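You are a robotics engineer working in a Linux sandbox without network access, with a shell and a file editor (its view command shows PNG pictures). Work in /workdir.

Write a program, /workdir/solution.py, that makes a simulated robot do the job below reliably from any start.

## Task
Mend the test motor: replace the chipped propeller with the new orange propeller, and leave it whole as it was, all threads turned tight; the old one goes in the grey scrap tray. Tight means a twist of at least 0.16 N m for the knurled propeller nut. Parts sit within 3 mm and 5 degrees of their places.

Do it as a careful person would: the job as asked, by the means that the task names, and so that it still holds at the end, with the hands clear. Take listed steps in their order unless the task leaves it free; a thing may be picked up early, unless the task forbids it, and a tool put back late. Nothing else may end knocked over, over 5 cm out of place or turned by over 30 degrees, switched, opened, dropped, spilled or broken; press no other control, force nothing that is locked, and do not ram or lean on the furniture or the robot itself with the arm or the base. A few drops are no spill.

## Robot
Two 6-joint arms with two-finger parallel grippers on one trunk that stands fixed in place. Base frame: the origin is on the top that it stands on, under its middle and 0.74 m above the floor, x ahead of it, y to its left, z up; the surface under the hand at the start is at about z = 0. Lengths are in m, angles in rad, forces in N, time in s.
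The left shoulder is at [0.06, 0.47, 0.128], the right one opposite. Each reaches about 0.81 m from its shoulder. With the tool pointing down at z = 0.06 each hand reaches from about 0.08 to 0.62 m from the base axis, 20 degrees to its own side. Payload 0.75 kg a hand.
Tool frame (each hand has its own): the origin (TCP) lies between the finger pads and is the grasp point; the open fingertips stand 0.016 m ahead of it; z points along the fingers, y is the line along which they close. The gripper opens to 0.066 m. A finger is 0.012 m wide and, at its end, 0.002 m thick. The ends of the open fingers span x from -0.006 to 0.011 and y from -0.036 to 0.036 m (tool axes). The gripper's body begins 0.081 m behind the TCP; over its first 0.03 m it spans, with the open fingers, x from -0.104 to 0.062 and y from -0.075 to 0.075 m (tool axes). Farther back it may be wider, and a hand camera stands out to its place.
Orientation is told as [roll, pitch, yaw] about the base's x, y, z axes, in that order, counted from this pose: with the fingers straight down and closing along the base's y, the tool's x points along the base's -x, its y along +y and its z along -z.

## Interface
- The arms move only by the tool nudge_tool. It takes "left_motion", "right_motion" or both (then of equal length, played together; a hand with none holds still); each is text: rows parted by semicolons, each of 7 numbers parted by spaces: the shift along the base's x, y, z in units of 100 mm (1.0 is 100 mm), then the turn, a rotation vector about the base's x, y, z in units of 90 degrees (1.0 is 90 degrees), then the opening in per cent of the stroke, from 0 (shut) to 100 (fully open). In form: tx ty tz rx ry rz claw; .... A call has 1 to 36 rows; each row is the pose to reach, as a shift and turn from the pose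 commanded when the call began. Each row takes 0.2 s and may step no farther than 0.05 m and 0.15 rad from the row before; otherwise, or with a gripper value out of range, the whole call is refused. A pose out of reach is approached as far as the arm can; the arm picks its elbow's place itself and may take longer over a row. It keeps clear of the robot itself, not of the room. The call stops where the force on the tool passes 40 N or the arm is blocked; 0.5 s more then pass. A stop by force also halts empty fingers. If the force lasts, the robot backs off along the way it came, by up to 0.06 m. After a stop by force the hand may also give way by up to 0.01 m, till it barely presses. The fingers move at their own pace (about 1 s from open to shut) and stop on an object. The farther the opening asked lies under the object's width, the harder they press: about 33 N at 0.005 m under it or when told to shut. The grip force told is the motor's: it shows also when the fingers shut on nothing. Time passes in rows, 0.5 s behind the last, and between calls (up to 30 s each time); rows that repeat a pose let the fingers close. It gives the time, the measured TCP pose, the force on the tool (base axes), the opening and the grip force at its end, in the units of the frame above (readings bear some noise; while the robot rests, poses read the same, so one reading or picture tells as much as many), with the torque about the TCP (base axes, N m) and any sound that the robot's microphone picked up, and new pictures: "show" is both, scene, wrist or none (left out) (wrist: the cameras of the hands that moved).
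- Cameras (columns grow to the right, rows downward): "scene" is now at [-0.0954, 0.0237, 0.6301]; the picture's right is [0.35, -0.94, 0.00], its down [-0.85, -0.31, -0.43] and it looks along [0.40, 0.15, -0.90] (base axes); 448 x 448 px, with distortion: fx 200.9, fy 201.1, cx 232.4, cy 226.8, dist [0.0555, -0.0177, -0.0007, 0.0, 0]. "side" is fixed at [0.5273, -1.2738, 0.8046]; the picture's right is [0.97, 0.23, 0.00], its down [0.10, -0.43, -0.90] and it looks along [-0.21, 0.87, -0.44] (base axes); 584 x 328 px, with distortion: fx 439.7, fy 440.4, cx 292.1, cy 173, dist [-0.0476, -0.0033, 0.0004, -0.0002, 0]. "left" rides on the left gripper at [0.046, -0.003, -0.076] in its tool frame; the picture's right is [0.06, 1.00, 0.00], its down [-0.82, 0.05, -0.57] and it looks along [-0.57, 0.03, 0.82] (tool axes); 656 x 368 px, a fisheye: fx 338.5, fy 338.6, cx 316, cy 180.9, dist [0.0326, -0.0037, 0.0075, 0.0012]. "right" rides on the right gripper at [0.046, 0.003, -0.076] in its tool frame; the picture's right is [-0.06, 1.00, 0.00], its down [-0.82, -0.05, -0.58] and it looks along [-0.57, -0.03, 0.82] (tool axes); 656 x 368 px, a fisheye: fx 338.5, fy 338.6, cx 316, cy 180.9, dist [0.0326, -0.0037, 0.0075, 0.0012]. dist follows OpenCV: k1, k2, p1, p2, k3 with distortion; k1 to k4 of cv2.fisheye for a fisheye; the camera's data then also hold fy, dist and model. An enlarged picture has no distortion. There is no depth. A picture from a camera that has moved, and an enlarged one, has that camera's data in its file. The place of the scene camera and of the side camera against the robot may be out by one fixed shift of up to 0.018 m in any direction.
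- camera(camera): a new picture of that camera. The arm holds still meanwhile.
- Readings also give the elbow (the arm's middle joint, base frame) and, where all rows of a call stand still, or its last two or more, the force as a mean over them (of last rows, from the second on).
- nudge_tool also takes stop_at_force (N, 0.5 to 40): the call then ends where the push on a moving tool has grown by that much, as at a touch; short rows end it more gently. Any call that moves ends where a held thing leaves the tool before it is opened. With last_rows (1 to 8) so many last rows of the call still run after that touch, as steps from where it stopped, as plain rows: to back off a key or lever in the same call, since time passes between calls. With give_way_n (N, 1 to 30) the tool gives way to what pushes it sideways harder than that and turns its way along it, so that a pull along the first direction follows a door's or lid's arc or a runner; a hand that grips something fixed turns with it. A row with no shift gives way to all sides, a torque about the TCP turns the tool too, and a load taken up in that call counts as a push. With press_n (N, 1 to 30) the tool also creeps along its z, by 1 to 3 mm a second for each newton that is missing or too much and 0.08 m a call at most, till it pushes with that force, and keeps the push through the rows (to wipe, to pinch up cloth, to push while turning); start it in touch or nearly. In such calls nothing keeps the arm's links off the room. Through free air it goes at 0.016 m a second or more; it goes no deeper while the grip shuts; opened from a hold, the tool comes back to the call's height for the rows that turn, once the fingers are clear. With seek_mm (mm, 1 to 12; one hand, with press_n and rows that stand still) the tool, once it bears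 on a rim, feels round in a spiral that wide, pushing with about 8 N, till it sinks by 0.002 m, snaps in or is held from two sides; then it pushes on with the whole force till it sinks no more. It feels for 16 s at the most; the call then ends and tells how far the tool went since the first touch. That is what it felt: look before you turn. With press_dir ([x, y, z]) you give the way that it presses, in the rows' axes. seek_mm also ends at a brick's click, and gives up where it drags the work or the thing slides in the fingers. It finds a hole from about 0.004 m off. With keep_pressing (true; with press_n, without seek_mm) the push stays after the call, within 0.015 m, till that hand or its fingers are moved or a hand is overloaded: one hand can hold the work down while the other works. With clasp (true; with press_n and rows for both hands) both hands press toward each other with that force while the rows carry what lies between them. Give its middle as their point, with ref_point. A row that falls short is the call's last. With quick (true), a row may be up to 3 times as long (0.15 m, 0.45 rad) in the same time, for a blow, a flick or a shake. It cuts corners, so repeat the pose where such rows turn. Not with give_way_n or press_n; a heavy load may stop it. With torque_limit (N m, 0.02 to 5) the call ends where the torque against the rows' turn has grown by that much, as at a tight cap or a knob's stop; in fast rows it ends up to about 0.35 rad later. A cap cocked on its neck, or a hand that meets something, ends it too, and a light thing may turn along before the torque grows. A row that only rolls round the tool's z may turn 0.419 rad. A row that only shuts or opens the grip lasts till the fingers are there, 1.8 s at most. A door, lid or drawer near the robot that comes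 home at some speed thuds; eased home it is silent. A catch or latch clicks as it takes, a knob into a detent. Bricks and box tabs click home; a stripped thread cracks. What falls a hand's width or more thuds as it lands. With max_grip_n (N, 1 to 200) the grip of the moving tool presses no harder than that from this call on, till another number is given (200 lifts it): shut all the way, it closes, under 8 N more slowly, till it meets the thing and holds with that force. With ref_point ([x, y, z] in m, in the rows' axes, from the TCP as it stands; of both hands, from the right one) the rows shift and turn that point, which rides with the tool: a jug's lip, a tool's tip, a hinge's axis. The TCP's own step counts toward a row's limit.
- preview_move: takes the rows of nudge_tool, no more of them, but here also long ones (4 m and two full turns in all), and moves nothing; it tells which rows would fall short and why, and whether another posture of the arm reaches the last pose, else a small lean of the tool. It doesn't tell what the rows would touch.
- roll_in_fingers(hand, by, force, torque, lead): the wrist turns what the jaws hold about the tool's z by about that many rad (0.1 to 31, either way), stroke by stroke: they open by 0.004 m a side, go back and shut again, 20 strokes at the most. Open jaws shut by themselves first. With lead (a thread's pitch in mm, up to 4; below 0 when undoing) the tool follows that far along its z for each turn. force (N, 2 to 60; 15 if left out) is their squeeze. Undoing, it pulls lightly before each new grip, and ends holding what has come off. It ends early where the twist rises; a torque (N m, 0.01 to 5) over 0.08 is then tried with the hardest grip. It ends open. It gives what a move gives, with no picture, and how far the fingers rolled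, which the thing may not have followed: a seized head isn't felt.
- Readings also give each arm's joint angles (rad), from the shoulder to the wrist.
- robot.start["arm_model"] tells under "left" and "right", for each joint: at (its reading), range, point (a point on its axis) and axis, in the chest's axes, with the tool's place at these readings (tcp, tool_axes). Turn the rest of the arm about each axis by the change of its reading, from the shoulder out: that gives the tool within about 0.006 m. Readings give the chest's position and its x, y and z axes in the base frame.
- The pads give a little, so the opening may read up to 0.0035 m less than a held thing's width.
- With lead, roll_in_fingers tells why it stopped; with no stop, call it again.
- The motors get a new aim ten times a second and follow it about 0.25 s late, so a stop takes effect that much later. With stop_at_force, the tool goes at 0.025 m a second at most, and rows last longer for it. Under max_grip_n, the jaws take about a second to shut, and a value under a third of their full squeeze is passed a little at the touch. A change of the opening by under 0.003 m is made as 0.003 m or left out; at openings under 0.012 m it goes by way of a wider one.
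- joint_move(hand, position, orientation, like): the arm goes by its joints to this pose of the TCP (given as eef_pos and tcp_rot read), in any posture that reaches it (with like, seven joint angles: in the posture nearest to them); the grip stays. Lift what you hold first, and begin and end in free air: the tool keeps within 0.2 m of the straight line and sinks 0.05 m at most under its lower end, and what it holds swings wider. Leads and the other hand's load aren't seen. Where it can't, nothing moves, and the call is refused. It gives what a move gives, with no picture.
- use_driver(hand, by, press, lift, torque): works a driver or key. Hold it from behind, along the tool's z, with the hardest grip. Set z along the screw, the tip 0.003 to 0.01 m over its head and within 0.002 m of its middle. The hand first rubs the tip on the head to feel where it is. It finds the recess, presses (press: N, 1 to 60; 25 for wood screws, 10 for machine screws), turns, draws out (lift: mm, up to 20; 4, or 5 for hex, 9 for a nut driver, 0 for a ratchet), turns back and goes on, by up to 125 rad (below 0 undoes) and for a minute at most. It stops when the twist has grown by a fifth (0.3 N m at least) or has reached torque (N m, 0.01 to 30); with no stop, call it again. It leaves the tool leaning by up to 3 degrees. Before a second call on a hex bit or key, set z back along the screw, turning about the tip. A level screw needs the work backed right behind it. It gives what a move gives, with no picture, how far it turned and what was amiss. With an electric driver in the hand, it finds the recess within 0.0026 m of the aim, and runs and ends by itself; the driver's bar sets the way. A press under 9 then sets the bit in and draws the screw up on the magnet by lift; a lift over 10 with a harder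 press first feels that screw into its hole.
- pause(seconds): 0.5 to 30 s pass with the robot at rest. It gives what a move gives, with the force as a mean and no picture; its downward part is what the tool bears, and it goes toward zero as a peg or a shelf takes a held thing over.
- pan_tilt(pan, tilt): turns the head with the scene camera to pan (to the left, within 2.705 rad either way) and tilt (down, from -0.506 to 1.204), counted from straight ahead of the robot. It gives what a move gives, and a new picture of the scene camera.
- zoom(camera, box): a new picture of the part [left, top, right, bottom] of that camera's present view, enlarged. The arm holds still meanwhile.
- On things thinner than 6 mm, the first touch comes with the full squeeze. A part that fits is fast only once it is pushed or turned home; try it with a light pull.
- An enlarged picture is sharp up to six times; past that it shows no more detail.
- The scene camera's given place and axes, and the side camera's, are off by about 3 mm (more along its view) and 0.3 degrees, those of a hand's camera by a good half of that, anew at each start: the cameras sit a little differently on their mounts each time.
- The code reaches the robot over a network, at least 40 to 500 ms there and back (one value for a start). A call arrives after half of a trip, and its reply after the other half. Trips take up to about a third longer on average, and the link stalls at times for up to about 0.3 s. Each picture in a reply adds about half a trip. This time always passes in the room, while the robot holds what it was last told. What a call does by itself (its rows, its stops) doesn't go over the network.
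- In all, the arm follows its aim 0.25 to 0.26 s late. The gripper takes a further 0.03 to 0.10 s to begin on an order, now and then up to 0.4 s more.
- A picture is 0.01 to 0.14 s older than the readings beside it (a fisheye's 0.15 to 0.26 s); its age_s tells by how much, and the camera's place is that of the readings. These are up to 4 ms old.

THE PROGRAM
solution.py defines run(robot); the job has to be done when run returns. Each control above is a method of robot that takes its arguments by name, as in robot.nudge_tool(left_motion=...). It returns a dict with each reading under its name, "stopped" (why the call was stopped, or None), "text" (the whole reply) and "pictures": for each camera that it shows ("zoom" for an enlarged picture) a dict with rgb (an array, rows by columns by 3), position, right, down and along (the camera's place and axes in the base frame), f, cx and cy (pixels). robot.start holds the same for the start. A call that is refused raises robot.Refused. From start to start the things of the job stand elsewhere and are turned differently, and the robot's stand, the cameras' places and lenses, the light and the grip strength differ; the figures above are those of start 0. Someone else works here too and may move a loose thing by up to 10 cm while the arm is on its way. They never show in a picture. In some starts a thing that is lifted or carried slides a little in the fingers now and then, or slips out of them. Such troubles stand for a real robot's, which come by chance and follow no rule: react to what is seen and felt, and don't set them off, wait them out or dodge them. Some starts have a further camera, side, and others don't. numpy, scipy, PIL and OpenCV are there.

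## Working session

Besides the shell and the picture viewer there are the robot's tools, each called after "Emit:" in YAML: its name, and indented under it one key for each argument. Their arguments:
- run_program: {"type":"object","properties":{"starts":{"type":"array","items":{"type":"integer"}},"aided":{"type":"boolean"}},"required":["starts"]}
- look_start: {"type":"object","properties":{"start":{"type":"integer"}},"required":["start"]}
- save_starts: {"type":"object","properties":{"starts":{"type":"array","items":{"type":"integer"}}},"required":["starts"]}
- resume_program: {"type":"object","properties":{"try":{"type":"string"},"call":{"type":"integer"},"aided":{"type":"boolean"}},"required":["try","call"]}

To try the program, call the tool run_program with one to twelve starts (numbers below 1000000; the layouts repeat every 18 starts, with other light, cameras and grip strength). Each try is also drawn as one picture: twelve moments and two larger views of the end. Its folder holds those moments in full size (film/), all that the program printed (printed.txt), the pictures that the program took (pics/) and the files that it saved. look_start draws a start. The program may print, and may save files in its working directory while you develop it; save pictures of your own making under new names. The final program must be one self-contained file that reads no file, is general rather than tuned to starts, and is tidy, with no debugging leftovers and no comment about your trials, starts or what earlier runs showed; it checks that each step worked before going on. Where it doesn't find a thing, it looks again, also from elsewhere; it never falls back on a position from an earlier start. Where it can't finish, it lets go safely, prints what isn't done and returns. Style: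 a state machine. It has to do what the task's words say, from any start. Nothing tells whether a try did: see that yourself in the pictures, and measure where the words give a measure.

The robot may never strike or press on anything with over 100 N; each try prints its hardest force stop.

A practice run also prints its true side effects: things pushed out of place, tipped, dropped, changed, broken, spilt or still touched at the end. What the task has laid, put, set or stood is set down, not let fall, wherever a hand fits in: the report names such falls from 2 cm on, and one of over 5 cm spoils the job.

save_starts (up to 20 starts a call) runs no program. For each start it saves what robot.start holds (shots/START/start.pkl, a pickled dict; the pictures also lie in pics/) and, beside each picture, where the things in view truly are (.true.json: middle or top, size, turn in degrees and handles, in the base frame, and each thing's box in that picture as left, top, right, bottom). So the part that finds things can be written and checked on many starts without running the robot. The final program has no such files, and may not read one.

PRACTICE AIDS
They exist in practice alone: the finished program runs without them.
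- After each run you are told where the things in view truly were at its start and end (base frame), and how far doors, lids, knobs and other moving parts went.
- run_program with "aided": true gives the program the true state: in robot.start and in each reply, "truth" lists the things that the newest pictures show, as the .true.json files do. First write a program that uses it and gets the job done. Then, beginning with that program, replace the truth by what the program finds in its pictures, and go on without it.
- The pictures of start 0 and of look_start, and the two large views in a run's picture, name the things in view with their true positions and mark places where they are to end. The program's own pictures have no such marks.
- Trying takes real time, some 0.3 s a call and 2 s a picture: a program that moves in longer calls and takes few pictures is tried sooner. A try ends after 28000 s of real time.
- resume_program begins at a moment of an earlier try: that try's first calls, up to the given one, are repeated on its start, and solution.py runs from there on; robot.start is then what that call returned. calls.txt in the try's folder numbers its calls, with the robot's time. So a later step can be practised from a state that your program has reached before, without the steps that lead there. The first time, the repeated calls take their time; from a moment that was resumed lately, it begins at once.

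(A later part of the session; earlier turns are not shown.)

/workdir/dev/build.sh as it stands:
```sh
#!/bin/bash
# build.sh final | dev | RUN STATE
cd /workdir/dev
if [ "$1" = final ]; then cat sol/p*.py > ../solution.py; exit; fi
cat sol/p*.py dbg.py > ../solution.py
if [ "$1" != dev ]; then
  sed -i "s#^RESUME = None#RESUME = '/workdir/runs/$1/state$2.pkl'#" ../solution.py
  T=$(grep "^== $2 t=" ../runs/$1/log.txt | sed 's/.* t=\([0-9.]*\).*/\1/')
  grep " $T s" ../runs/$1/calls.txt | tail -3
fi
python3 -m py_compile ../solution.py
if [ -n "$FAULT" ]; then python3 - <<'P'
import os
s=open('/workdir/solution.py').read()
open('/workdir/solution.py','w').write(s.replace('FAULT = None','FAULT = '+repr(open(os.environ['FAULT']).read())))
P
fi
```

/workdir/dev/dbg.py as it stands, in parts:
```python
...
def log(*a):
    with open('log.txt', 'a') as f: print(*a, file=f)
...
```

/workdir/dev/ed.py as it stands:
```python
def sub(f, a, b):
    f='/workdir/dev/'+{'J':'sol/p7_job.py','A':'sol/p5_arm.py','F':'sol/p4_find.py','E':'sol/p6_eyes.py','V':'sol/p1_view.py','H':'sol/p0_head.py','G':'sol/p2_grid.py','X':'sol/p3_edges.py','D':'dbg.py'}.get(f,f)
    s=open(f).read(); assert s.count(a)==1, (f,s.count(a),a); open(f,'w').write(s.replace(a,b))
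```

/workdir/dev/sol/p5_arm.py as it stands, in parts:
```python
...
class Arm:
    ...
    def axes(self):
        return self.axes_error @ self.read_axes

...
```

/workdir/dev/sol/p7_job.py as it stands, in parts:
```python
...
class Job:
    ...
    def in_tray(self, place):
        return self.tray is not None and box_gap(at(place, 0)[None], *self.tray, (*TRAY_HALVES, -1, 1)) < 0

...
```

View /workdir/pics/m.png

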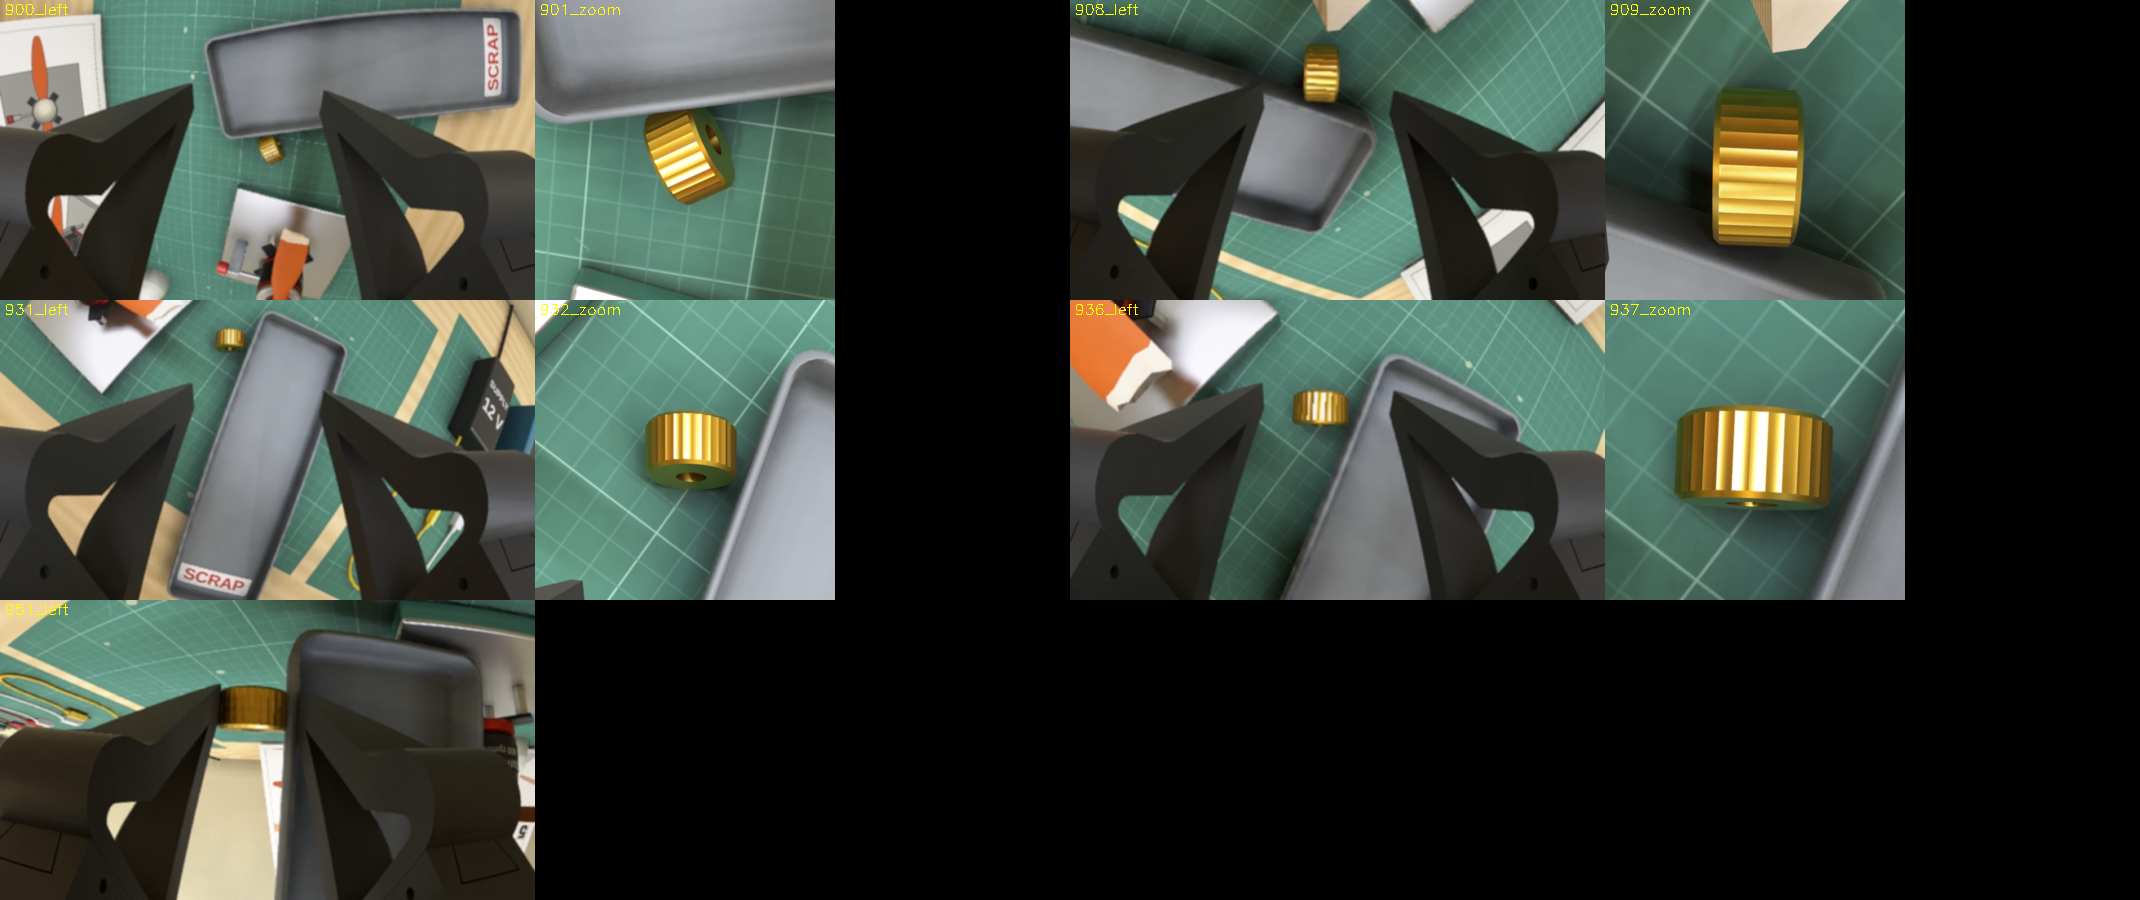

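```bash
cd /workdir/dev; python3 - <<'E'
from ed import sub
sub('J', '''        if gap < -0.004:
''', '''        tips = [part.place + side * (part.width / 2 + 0.011) * axes[:, 1] for side in (-1, 1)]
        if gap < -0.004 or self.in_tray(tips[0]) != self.in_tray(tips[1]):
''')
E
for x in "060_start10 7" "060_start11 14" "060_start15 28" "060_start13 27" "060_start5 7"; do echo $x; ./build.sh $x; done
```

```text
060_start10 7
149 231.5 s nudge_tool
060_start11 14
270 374.9 s nudge_tool
060_start15 28
656 1091.9 s nudge_tool
060_start13 27
809 1203.5 s nudge_tool
060_start5 7
152 216.7 s nudge_tool
```

Emit:
resume_program:
  try: "060_start5"
  call: 152
  aided: true

```text
start 5: the program ran to its end; ended at 951 s after 546 calls; force stops 0; side effects: none; picture: runs/061_start5/film.png
truly, at the start (base frame, m): motor test stand middle [0.388, 0.048, 0.061], turned -82.0 degrees; orange propeller middle [0.255, 0.214, 0.006], turned 178.0 degrees; white spinner cone middle [0.388, 0.048, 0.115], turned -82.0 degrees; chipped propeller middle [0.386, 0.058, 0.083], turned -82.0 degrees; scrap top [0.194, -0.119, 0.004], turned -84.0 degrees; grey scrap tray middle [0.194, -0.119, 0.011], turned -84.0 degrees; yellow supply lead middle [0.266, -0.25, 0.003]; yellow plug middle [0.305, -0.29, 0.006], turned -90.0 degrees; leaflet middle [0.597, 0.072, 0.133], turned -92.0 degrees; white plug middle [0.325, -0.343, 0.006], turned -90.0 degrees; white lead middle [0.229, -0.395, 0.002]
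truly, at the end (base frame, m): motor test stand middle [0.382, 0.052, 0.061], turned -83.0 degrees; orange propeller middle [0.382, 0.052, 0.083], turned -84.0 degrees; white spinner cone middle [0.382, 0.052, 0.115], turned -85.0 degrees; chipped propeller middle [0.204, -0.119, 0.01], turned -172.0 degrees; scrap top [0.194, -0.119, 0.004], turned -84.0 degrees; white plug middle [0.325, -0.447, 0.006], turned -90.0 degrees; white lead middle [0.229, -0.395, 0.002]; red plug middle [0.328, -0.493, 0.006], turned -90.0 degrees; white plug middle [0.325, -0.343, 0.006], turned -90.0 degrees; yellow plug middle [0.305, -0.29, 0.006], turned -90.0 degrees; yellow supply lead middle [0.266, -0.25, 0.003]; purple hard-case pack middle [0.422, -0.625, 0.028], turned -90.0 degrees; grey scrap tray middle [0.194, -0.119, 0.011], turned -84.0 degrees
PICK_UP (nut): it is not where it was
PICK_UP (nut): it is not where it was
SEARCH (nut): it cannot be found
The motor is mended.
```

```bash
cd /workdir/dev; ./build.sh 060_start10 7
```

```text
149 231.5 s nudge_tool
```

Emit:
resume_program:
  try: "060_start10"
  call: 149
  aided: true

```text
start 10: the program ran to its end; ended at 1354 s after 784 calls; force stops 0; side effects: none; picture: runs/062_start10/film.png
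truly, at the start (base frame, m): motor test stand middle [0.344, 0.117, 0.061], turned -66.0 degrees; orange propeller middle [0.254, 0.319, 0.006], turned -39.0 degrees; white spinner cone middle [0.344, 0.117, 0.115], turned -66.0 degrees; chipped propeller middle [0.34, 0.126, 0.083], turned -66.0 degrees; scrap top [0.23, -0.069, 0.004], turned -72.0 degrees; grey scrap tray middle [0.23, -0.069, 0.011], turned -72.0 degrees; yellow supply lead middle [0.266, -0.251, 0.003]; leaflet middle [0.566, 0.057, 0.133], turned -88.0 degrees; yellow plug middle [0.305, -0.29, 0.006], turned -90.0 degrees; white plug middle [0.324, -0.343, 0.006], turned -90.0 degrees; white lead middle [0.229, -0.395, 0.002]
truly, at the end (base frame, m): motor test stand middle [0.344, 0.116, 0.061], turned -67.0 degrees; orange propeller middle [0.344, 0.117, 0.083], turned 113.0 degrees; white spinner cone middle [0.344, 0.116, 0.115], turned -67.0 degrees; chipped propeller middle [0.241, -0.067, 0.01], turned -161.0 degrees; scrap top [0.23, -0.069, 0.004], turned -72.0 degrees; white plug middle [0.324, -0.447, 0.006], turned -90.0 degrees; white lead middle [0.229, -0.395, 0.002]; white plug middle [0.324, -0.343, 0.006], turned -90.0 degrees; red plug middle [0.328, -0.493, 0.006], turned -90.0 degrees; yellow plug middle [0.305, -0.29, 0.006], turned -90.0 degrees; yellow supply lead middle [0.266, -0.251, 0.003]; purple hard-case pack middle [0.422, -0.625, 0.028], turned -90.0 degrees
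PICK_UP (nut): it is not where it was
PICK_UP (nut): the fingers met something
The new propeller is not straight, so it has to come off again.
PICK_UP (washer): it is not where it was
The motor is mended.
```

```bash
cd /workdir/dev; ./build.sh 060_start11 14
```

```text
270 374.9 s nudge_tool
```

Emit:
resume_program:
  try: "060_start11"
  call: 270
  aided: true

```text
start 11: the program ran to its end; ended at 1053 s after 550 calls; force stops 0; side effects: none; picture: runs/063_start11/film.png
truly, at the start (base frame, m): motor test stand middle [0.344, 0.16, 0.061], turned -71.0 degrees; orange propeller middle [0.367, 0.332, 0.006], turned -1.0 degrees; white spinner cone middle [0.344, 0.16, 0.115], turned -71.0 degrees; chipped propeller middle [0.341, 0.169, 0.083], turned -71.0 degrees; scrap top [0.292, 0.012, 0.004], turned -91.0 degrees; purple hard-case pack middle [0.472, -0.525, 0.028], turned -90.0 degrees; red plug middle [0.378, -0.393, 0.006], turned -90.0 degrees; white plug middle [0.374, -0.347, 0.006], turned -90.0 degrees; white lead middle [0.279, -0.295, 0.002]; white plug middle [0.374, -0.243, 0.006], turned -90.0 degrees; yellow plug middle [0.355, -0.19, 0.006], turned -90.0 degrees; leaflet middle [0.623, 0.198, 0.133], turned -91.0 degrees; yellow supply lead middle [0.316, -0.151, 0.003]; green receiver battery middle [0.358, -0.85, 0.015], turned -6.0 degrees; orange receiver middle [0.258, -0.85, 0.009], turned -170.0 degrees
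truly, at the end (base frame, m): motor test stand middle [0.342, 0.161, 0.061], turned -71.0 degrees; orange propeller middle [0.342, 0.162, 0.083], turned 108.0 degrees; white spinner cone middle [0.342, 0.161, 0.115], turned -71.0 degrees; chipped propeller middle [0.301, 0.008, 0.01], turned 178.0 degrees; scrap top [0.292, 0.011, 0.004], turned -92.0 degrees; purple hard-case pack middle [0.472, -0.525, 0.028], turned -90.0 degrees; red plug middle [0.378, -0.393, 0.006], turned -90.0 degrees; white plug middle [0.374, -0.347, 0.006], turned -90.0 degrees; white lead middle [0.279, -0.295, 0.002]; white plug middle [0.374, -0.243, 0.006], turned -90.0 degrees; yellow plug middle [0.355, -0.19, 0.006], turned -90.0 degrees; yellow supply lead middle [0.316, -0.151, 0.003]; green receiver battery middle [0.358, -0.85, 0.015], turned -6.0 degrees; orange receiver middle [0.258, -0.85, 0.009], turned -170.0 degrees
The motor is mended.
```

```bash
cd /workdir/dev; ./build.sh 060_start15 28
```

```text
656 1091.9 s nudge_tool
```

Emit:
resume_program:
  try: "060_start15"
  call: 656
  aided: true

```text
start 15: the program ran to its end; ended at 1812 s after 472 calls; force stops 0; side effects: ms nut was dropped, not set down; picture: runs/064_start15/film.png
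truly, at the start (base frame, m): motor test stand middle [0.382, 0.099, 0.061], turned -67.0 degrees; orange propeller middle [0.33, 0.285, 0.006], turned 151.0 degrees; white spinner cone middle [0.382, 0.099, 0.115], turned -67.0 degrees; chipped propeller middle [0.379, 0.108, 0.083], turned -67.0 degrees; scrap top [0.263, -0.123, 0.004], turned -76.0 degrees; grey scrap tray middle [0.263, -0.123, 0.011], turned -76.0 degrees; yellow supply lead middle [0.316, -0.25, 0.003]; yellow plug middle [0.355, -0.29, 0.006], turned -90.0 degrees; leaflet middle [0.618, 0.097, 0.133], turned -86.0 degrees; white plug middle [0.375, -0.343, 0.006], turned -90.0 degrees; white lead middle [0.279, -0.395, 0.002]
truly, at the end (base frame, m): motor test stand middle [0.381, 0.099, 0.061], turned -67.0 degrees; orange propeller middle [0.381, 0.1, 0.083], turned -67.0 degrees; white spinner cone middle [0.381, 0.099, 0.115], turned -67.0 degrees; chipped propeller middle [0.266, -0.126, 0.01], turned -162.0 degrees; scrap top [0.257, -0.124, 0.004], turned -75.0 degrees; white lead middle [0.279, -0.395, 0.002]; white plug middle [0.375, -0.447, 0.006], turned -90.0 degrees; red plug middle [0.378, -0.493, 0.006], turned -90.0 degrees; white plug middle [0.375, -0.343, 0.006], turned -90.0 degrees; yellow plug middle [0.355, -0.29, 0.006], turned -90.0 degrees; yellow supply lead middle [0.316, -0.25, 0.003]; purple hard-case pack middle [0.472, -0.625, 0.028], turned -90.0 degrees; grey scrap tray middle [0.257, -0.124, 0.011], turned -75.0 degrees
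The motor is mended.
```

```bash
cd /workdir/dev; cat > sh.sh <<'E'
#!/bin/bash
# sh.sh RUN [regex]: state lines with nut/washer truth
grep -E "^==|^!!|STOP|${2:-XXXX}" /workdir/runs/$1/log.txt | sed -E 's/\[(orang|white|chipp)[a-z]* \[[^]]*\] [-0-9]* [-0-9]*\] ?//g; s/array//g; s/  +/ /g; s/motorsta/ST/; s/thickwas/WA/; s/knurlnut/NU/' | cut -c1-${3:-150}
E
chmod +x sh.sh; ./sh.sh 061_start5 'approach|likely \[a|find nut|lie nut' | head -60; ./sh.sh 062_start10 | head -24
```

```text
== 1 t=216.7 SEARCH nut 
 find nut [404.9 39.7 115. ] d [ 1.5 -4.1 -4. ] 0.42
 likely [([364.6, 24.7, 12. ]), ([364.6, 24.7, 12. ])]
 approach [364.6 24.7 12. ] [191.2 -22.9]
 find nut [363.4 25.6 26. ] d [-1.1 0.9 0. ] 0.51
 find nut [362.8 24.5 26. ] d [-0.7 -1.1 0. ] 0.94
 approach [362.8 24.5 12. ] [180. -22.9]
== 2 t=246.2 TAKE_OFF washer [ST [387. 49. 61.] -82 0] [WA [387. 49. 93.] -82 0] [NU [346. 30. 19.] 13 0]
== 3 t=281.0 SET_ASIDE washer [ST [387. 49. 61.] -82 0] [WA [386. 48. 132.] -81 0] [NU [346. 30. 19.] 13 0]
 approach [250. -4. 0.] [11.2 -0. ]
== 4 t=301.8 TAKE_OFF chipped propeller [ST [387. 49. 61.] -82 0] [WA [232. 0. 4.] -178 0] [NU [346. 30. 19.] 13 0]
== 5 t=328.6 SCRAP chipped propeller [ST [387. 49. 61.] -82 0] [WA [232. 0. 4.] -178 0] [NU [346. 30. 19.] 13 0]
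== 6 t=351.9 PICK_UP new propeller [ST [387. 49. 61.] -82 0] [WA [232. 0. 4.] -178 0] [NU [346. 30. 19.] 13 0]
 approach [273.6 208.6 0. ] [7.2 0. ]
 approach [271.9 209.2 0. ] [367. 0.]
== 7 t=373.9 PUT_ON new propeller [ST [387. 49. 61.] -82 0] [WA [232. 0. 4.] -178 0] [NU [346. 30. 19.] 13 0]
== 8 t=408.4 PICK_UP washer [ST [387. 49. 61.] -82 0] [WA [232. 0. 4.] -178 0] [NU [346. 30. 19.] 13 0]
 approach [249.9 -4.7 0. ] [67.5 0. ]
 approach [249.8 -5.4 0. ] [22.5 0. ]
== 9 t=435.0 PUT_ON washer [ST [387. 49. 61.] -82 0] [WA [234. -1. 167.] -176 1] [NU [346. 30. 19.] 13 0]
== 10 t=457.5 PICK_UP nut [ST [387. 49. 61.] -82 0] [WA [387. 49. 93.] -93 0] [NU [346. 30. 19.] 13 0]
 approach [362.8 24.5 12. ] [180. -22.9]
 find nut [361.7 25.2 26. ] d [-1. 0.7 0. ] 0.5
!! PICK_UP (nut): it is not where it was
== 11 t=475.1 SEARCH nut [ST [387. 49. 61.] -82 0] [WA [387. 49. 93.] -93 0] [NU [346. 30. 19.] 13 0]
 find nut [405. 40.1 115.4] d [ 1.7 -4. -3.6] 0.33
 likely [([364.5, 24.7, 12. ])]
 approach [364.5 24.7 12. ] [191.2 -22.9]
 find nut [361.7 25. 26. ] d [-2.8 0.3 0. ] 0.5
 find nut [362.8 24.5 26. ] d [ 1. -0.5 0. ] 0.95
 approach [362.8 24.5 12. ] [180. -22.9]
== 12 t=513.0 PICK_UP nut [ST [387. 49. 61.] -82 0] [WA [387. 49. 93.] -93 0] [NU [346. 30. 19.] 13 0]
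 approach [362.8 24.5 12. ] [180. -22.9]
 find nut [363.5 24.7 26. ] d [0.7 0.3 0. ] 0.44
!! PICK_UP (nut): it is not where it was
== 13 t=517.4 SEARCH nut [ST [387. 49. 61.] -82 0] [WA [387. 49. 93.] -93 0] [NU [346. 30. 19.] 13 0]
 find nut [405.1 39.3 117.3] d [ 1.8 -4.7 -1.7] 0.31
 likely [([364.5, 24.7, 12. ])]
 approach [364.5 24.7 12. ] [191.2 -22.9]
 find nut [361.7 25.1 26. ] d [-2.8 0.5 0. ] 0.49
 likely [([363. , 25.1, 12. ])]
 likely [([363.1, 25.3, 12. ])]
!! SEARCH (nut): it cannot be found
== 14 t=616.3 SEARCH nut [ST [387. 49. 61.] -82 0] [WA [387. 49. 93.] -93 0] [NU [346. 30. 19.] 13 0]
 find nut [404.5 39.3 116.3] d [ 1.2 -4.7 -2.7] 0.33
 likely [([364.5, 24.7, 12. ])]
 approach [364.5 24.7 12. ] [213.8 -22.9]
 find nut [361.8 24.4 26. ] d [-2.7 -0.2 -0. ] 0.58
 find nut [363. 24.5 26. ] d [1.1 0.1 0. ] 0.95
 approach [363. 24.5 12. ] [225. -34.4]
== 15 t=654.2 PICK_UP nut [ST [387. 49. 61.] -82 0] [WA [387. 49. 93.] -93 0] [NU [346. 30. 19.] 13 0]
 approach [363. 24.5 12. ] [225. -34.4]
 find nut [363.2 25.1 26. ] d [ 0.2 0.6 -0. ] 0.86
 approach [363.2 25.1 12. ] [225. -34.4]
 find nut [363.1 24.7 26. ] d [-0.1 -0.3 0. ] 0.93
== 16 t=670.5 SET_ASIDE nut [ST [387. 49. 61.] -82 0] [WA [387. 49. 93.] -93 0] [NU [344. 32. 176.] 14 7]
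 approach [250. -4. 0.] [123.7 -34.4]
 find nut [248.6 -4.3 38.1] d [-0.6 0.1 -0. ] 0.98
== 17 t=692.5 PICK_UP nut [ST [387. 49. 61.] -82 0] [WA [387. 49. 93.] -93 0] [NU [233. 0. 7.] -94 0]
 approach [250.4 -4.5 0. ] [22.5 0. ]
== 1 t=231.5 SEARCH nut 
== 2 t=331.2 TAKE_OFF washer [ST [344. 117. 61.] -66 0] [WA [344. 117. 93.] -66 0] [NU [370. 156. 19.] 36 0]
== 3 t=356.8 SET_ASIDE washer [ST [344. 117. 61.] -66 0] [WA [343. 115. 132.] -66 0] [NU [370. 156. 19.] 36 0]
== 4 t=384.6 TAKE_OFF chipped propeller [ST [344. 117. 61.] -66 0] [WA [413. 281. 4.] 14 0] [NU [370. 156. 19.] 36 0]
== 5 t=419.6 SCRAP chipped propeller [ST [344. 117. 61.] -66 0] [WA [413. 281. 4.] 14 0] [NU [370. 156. 19.] 36 0]
== 6 t=447.0 PICK_UP new propeller [ST [344. 117. 61.] -66 0] [WA [413. 281. 4.] 14 0] [NU [370. 156. 19.] 36 0]
== 7 t=471.5 PUT_ON new propeller [ST [344. 117. 61.] -66 0] [WA [413. 281. 4.] 14 0] [NU [370. 156. 19.] 36 0]
== 8 t=508.0 PICK_UP washer [ST [344. 117. 61.] -66 0] [WA [413. 281. 4.] 14 0] [NU [370. 156. 19.] 36 0]
== 9 t=544.6 PUT_ON washer [ST [344. 117. 61.] -66 0] [WA [412. 279. 167.] 14 0] [NU [370. 156. 19.] 36 0]
== 10 t=581.9 PICK_UP nut [ST [344. 117. 61.] -66 0] [WA [344. 117. 93.] -47 0] [NU [370. 156. 19.] 36 0]
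!! PICK_UP (nut): it is not where it was
== 11 t=591.7 SEARCH nut [ST [344. 117. 61.] -66 0] [WA [344. 117. 93.] -47 0] [NU [370. 156. 19.] 36 0]
== 12 t=672.7 PICK_UP nut [ST [344. 117. 61.] -66 0] [WA [344. 117. 93.] -47 0] [NU [370. 156. 19.] 36 0]
!! PICK_UP (nut): the fingers met something
== 13 t=695.6 PICK_UP nut [ST [345. 115. 61.] -67 0] [WA [345. 115. 93.] -48 0] [NU [371. 154. 19.] 35 0]
== 14 t=728.7 SET_ASIDE nut [ST [345. 115. 61.] -67 0] [WA [345. 115. 93.] -34 0] [NU [380. 190. 171.] 34 0]
== 15 t=747.7 PICK_UP nut [ST [345. 115. 61.] -67 0] [WA [345. 115. 93.] -34 0] [NU [414. 280. 7.] 101 0]
== 16 t=780.8 PUT_ON nut [ST [345. 115. 61.] -67 0] [WA [345. 115. 93.] -34 0] [NU [416. 275. 170.] 101 0]
!! The new propeller is not straight, so it has to come off again.
== 17 t=817.9 TAKE_OFF nut [ST [345. 115. 61.] -67 0] [WA [345. 115. 93.] -34 0] [NU [345. 115. 112.] 21 0]
== 18 t=831.0 SET_ASIDE nut [ST [344. 116. 61.] -67 0] [WA [344. 116. 93.] -34 0] [NU [345. 113. 135.] 22 1]
== 19 t=859.6 TAKE_OFF washer [ST [344. 116. 61.] -67 0] [WA [344. 116. 93.] -34 0] [NU [413. 281. 7.] 103 0]
== 20 t=889.6 SET_ASIDE washer [ST [344. 116. 61.] -67 0] [WA [343. 115. 135.] -34 0] [NU [413. 281. 7.] 103 0]
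== 21 t=909.9 TAKE_OFF new propeller [ST [344. 116. 61.] -67 0] [WA [212. 26. 4.] -55 0] [NU [413. 281. 7.] 103 0]
```

```bash
cd /workdir/dev; ls; wc -l sol/*.py; cat build.sh
```

```text
005_start0.npy
005_start4.npy
018_start0.views.pkl
a10.py
a11.py
a2.py
a3.py
a4.py
a5.py
a6.py
a7.py
a8.py
a9.py
b1.py
b2.py
b3.py
b4.py
b5.py
b6.py
b7.py
b8.py
base.py
build.sh
cam.py
dbg.py
e1.py
e10.py
e11.py
e12.py
e13.py
e14.py
e15.py
e16.py
e17.py
e18.py
e19.py
e2.py
e20.py
e21.py
e22.py
e23.py
e24.py
e25.py
e26.py
e3.py
e4.py
e5.py
e6.py
e7.py
e8.py
e9.py
ed.py
edges.py
f_drop.py
f_flip.py
f_joint.py
f_loop.py
f_stop.py
grid.py
hand.py
hand2.py
jobl.py
lp.sh
mont.py
off.py
ring.py
rings.pkl
sh.sh
show.py
sink.pkl
sinks.sh
sol
sol.py
sol_bak1
sol_bak2
sol_bak3
sol_bak4
sol_bak5
st.sh
t1.py
t2.py
t3.py
t4.py
t5.py
t6.py
t_a.py
t_blade.py
t_blade2.py
t_blk.py
t_coarse.py
t_col.py
t_cs.py
t_h.py
t_h2.py
t_knob.py
t_knob2.py
t_knob3.py
t_like.py
t_lock.py
t_map.py
t_mc.py
t_reg.py
t_rim0.py
t_rim1.py
t_ring.py
t_s2.py
t_shaft.py
t_sink.py
t_tip.py
t_tip2.py
t_tip3.py
t_tip4.py
t_wa.py
t_wall.py
   91 sol/p0_head.py
   93 sol/p1_view.py
  113 sol/p2_grid.py
   72 sol/p3_edges.py
  264 sol/p4_find.py
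  272 sol/p5_arm.py
  110 sol/p6_eyes.py
  955 sol/p7_job.py
 1970 total
#!/bin/bash
# build.sh final | dev | RUN STATE
cd /workdir/dev
if [ "$1" = final ]; then cat sol/p*.py > ../solution.py; exit; fi
cat sol/p*.py dbg.py > ../solution.py
if [ "$1" != dev ]; then
  sed -i "s#^RESUME = None#RESUME = '/workdir/runs/$1/state$2.pkl'#" ../solution.py
  T=$(grep "^== $2 t=" ../runs/$1/log.txt | sed 's/.* t=\([0-9.]*\).*/\1/')
  grep " $T s" ../runs/$1/calls.txt | tail -3
fi
python3 -m py_compile ../solution.py
if [ -n "$FAULT" ]; then python3 - <<'P'
import os
s=open('/workdir/solution.py').read()
open('/workdir/solution.py','w').write(s.replace('FAULT = None','FAULT = '+repr(open(os.environ['FAULT']).read())))
P
fi
```

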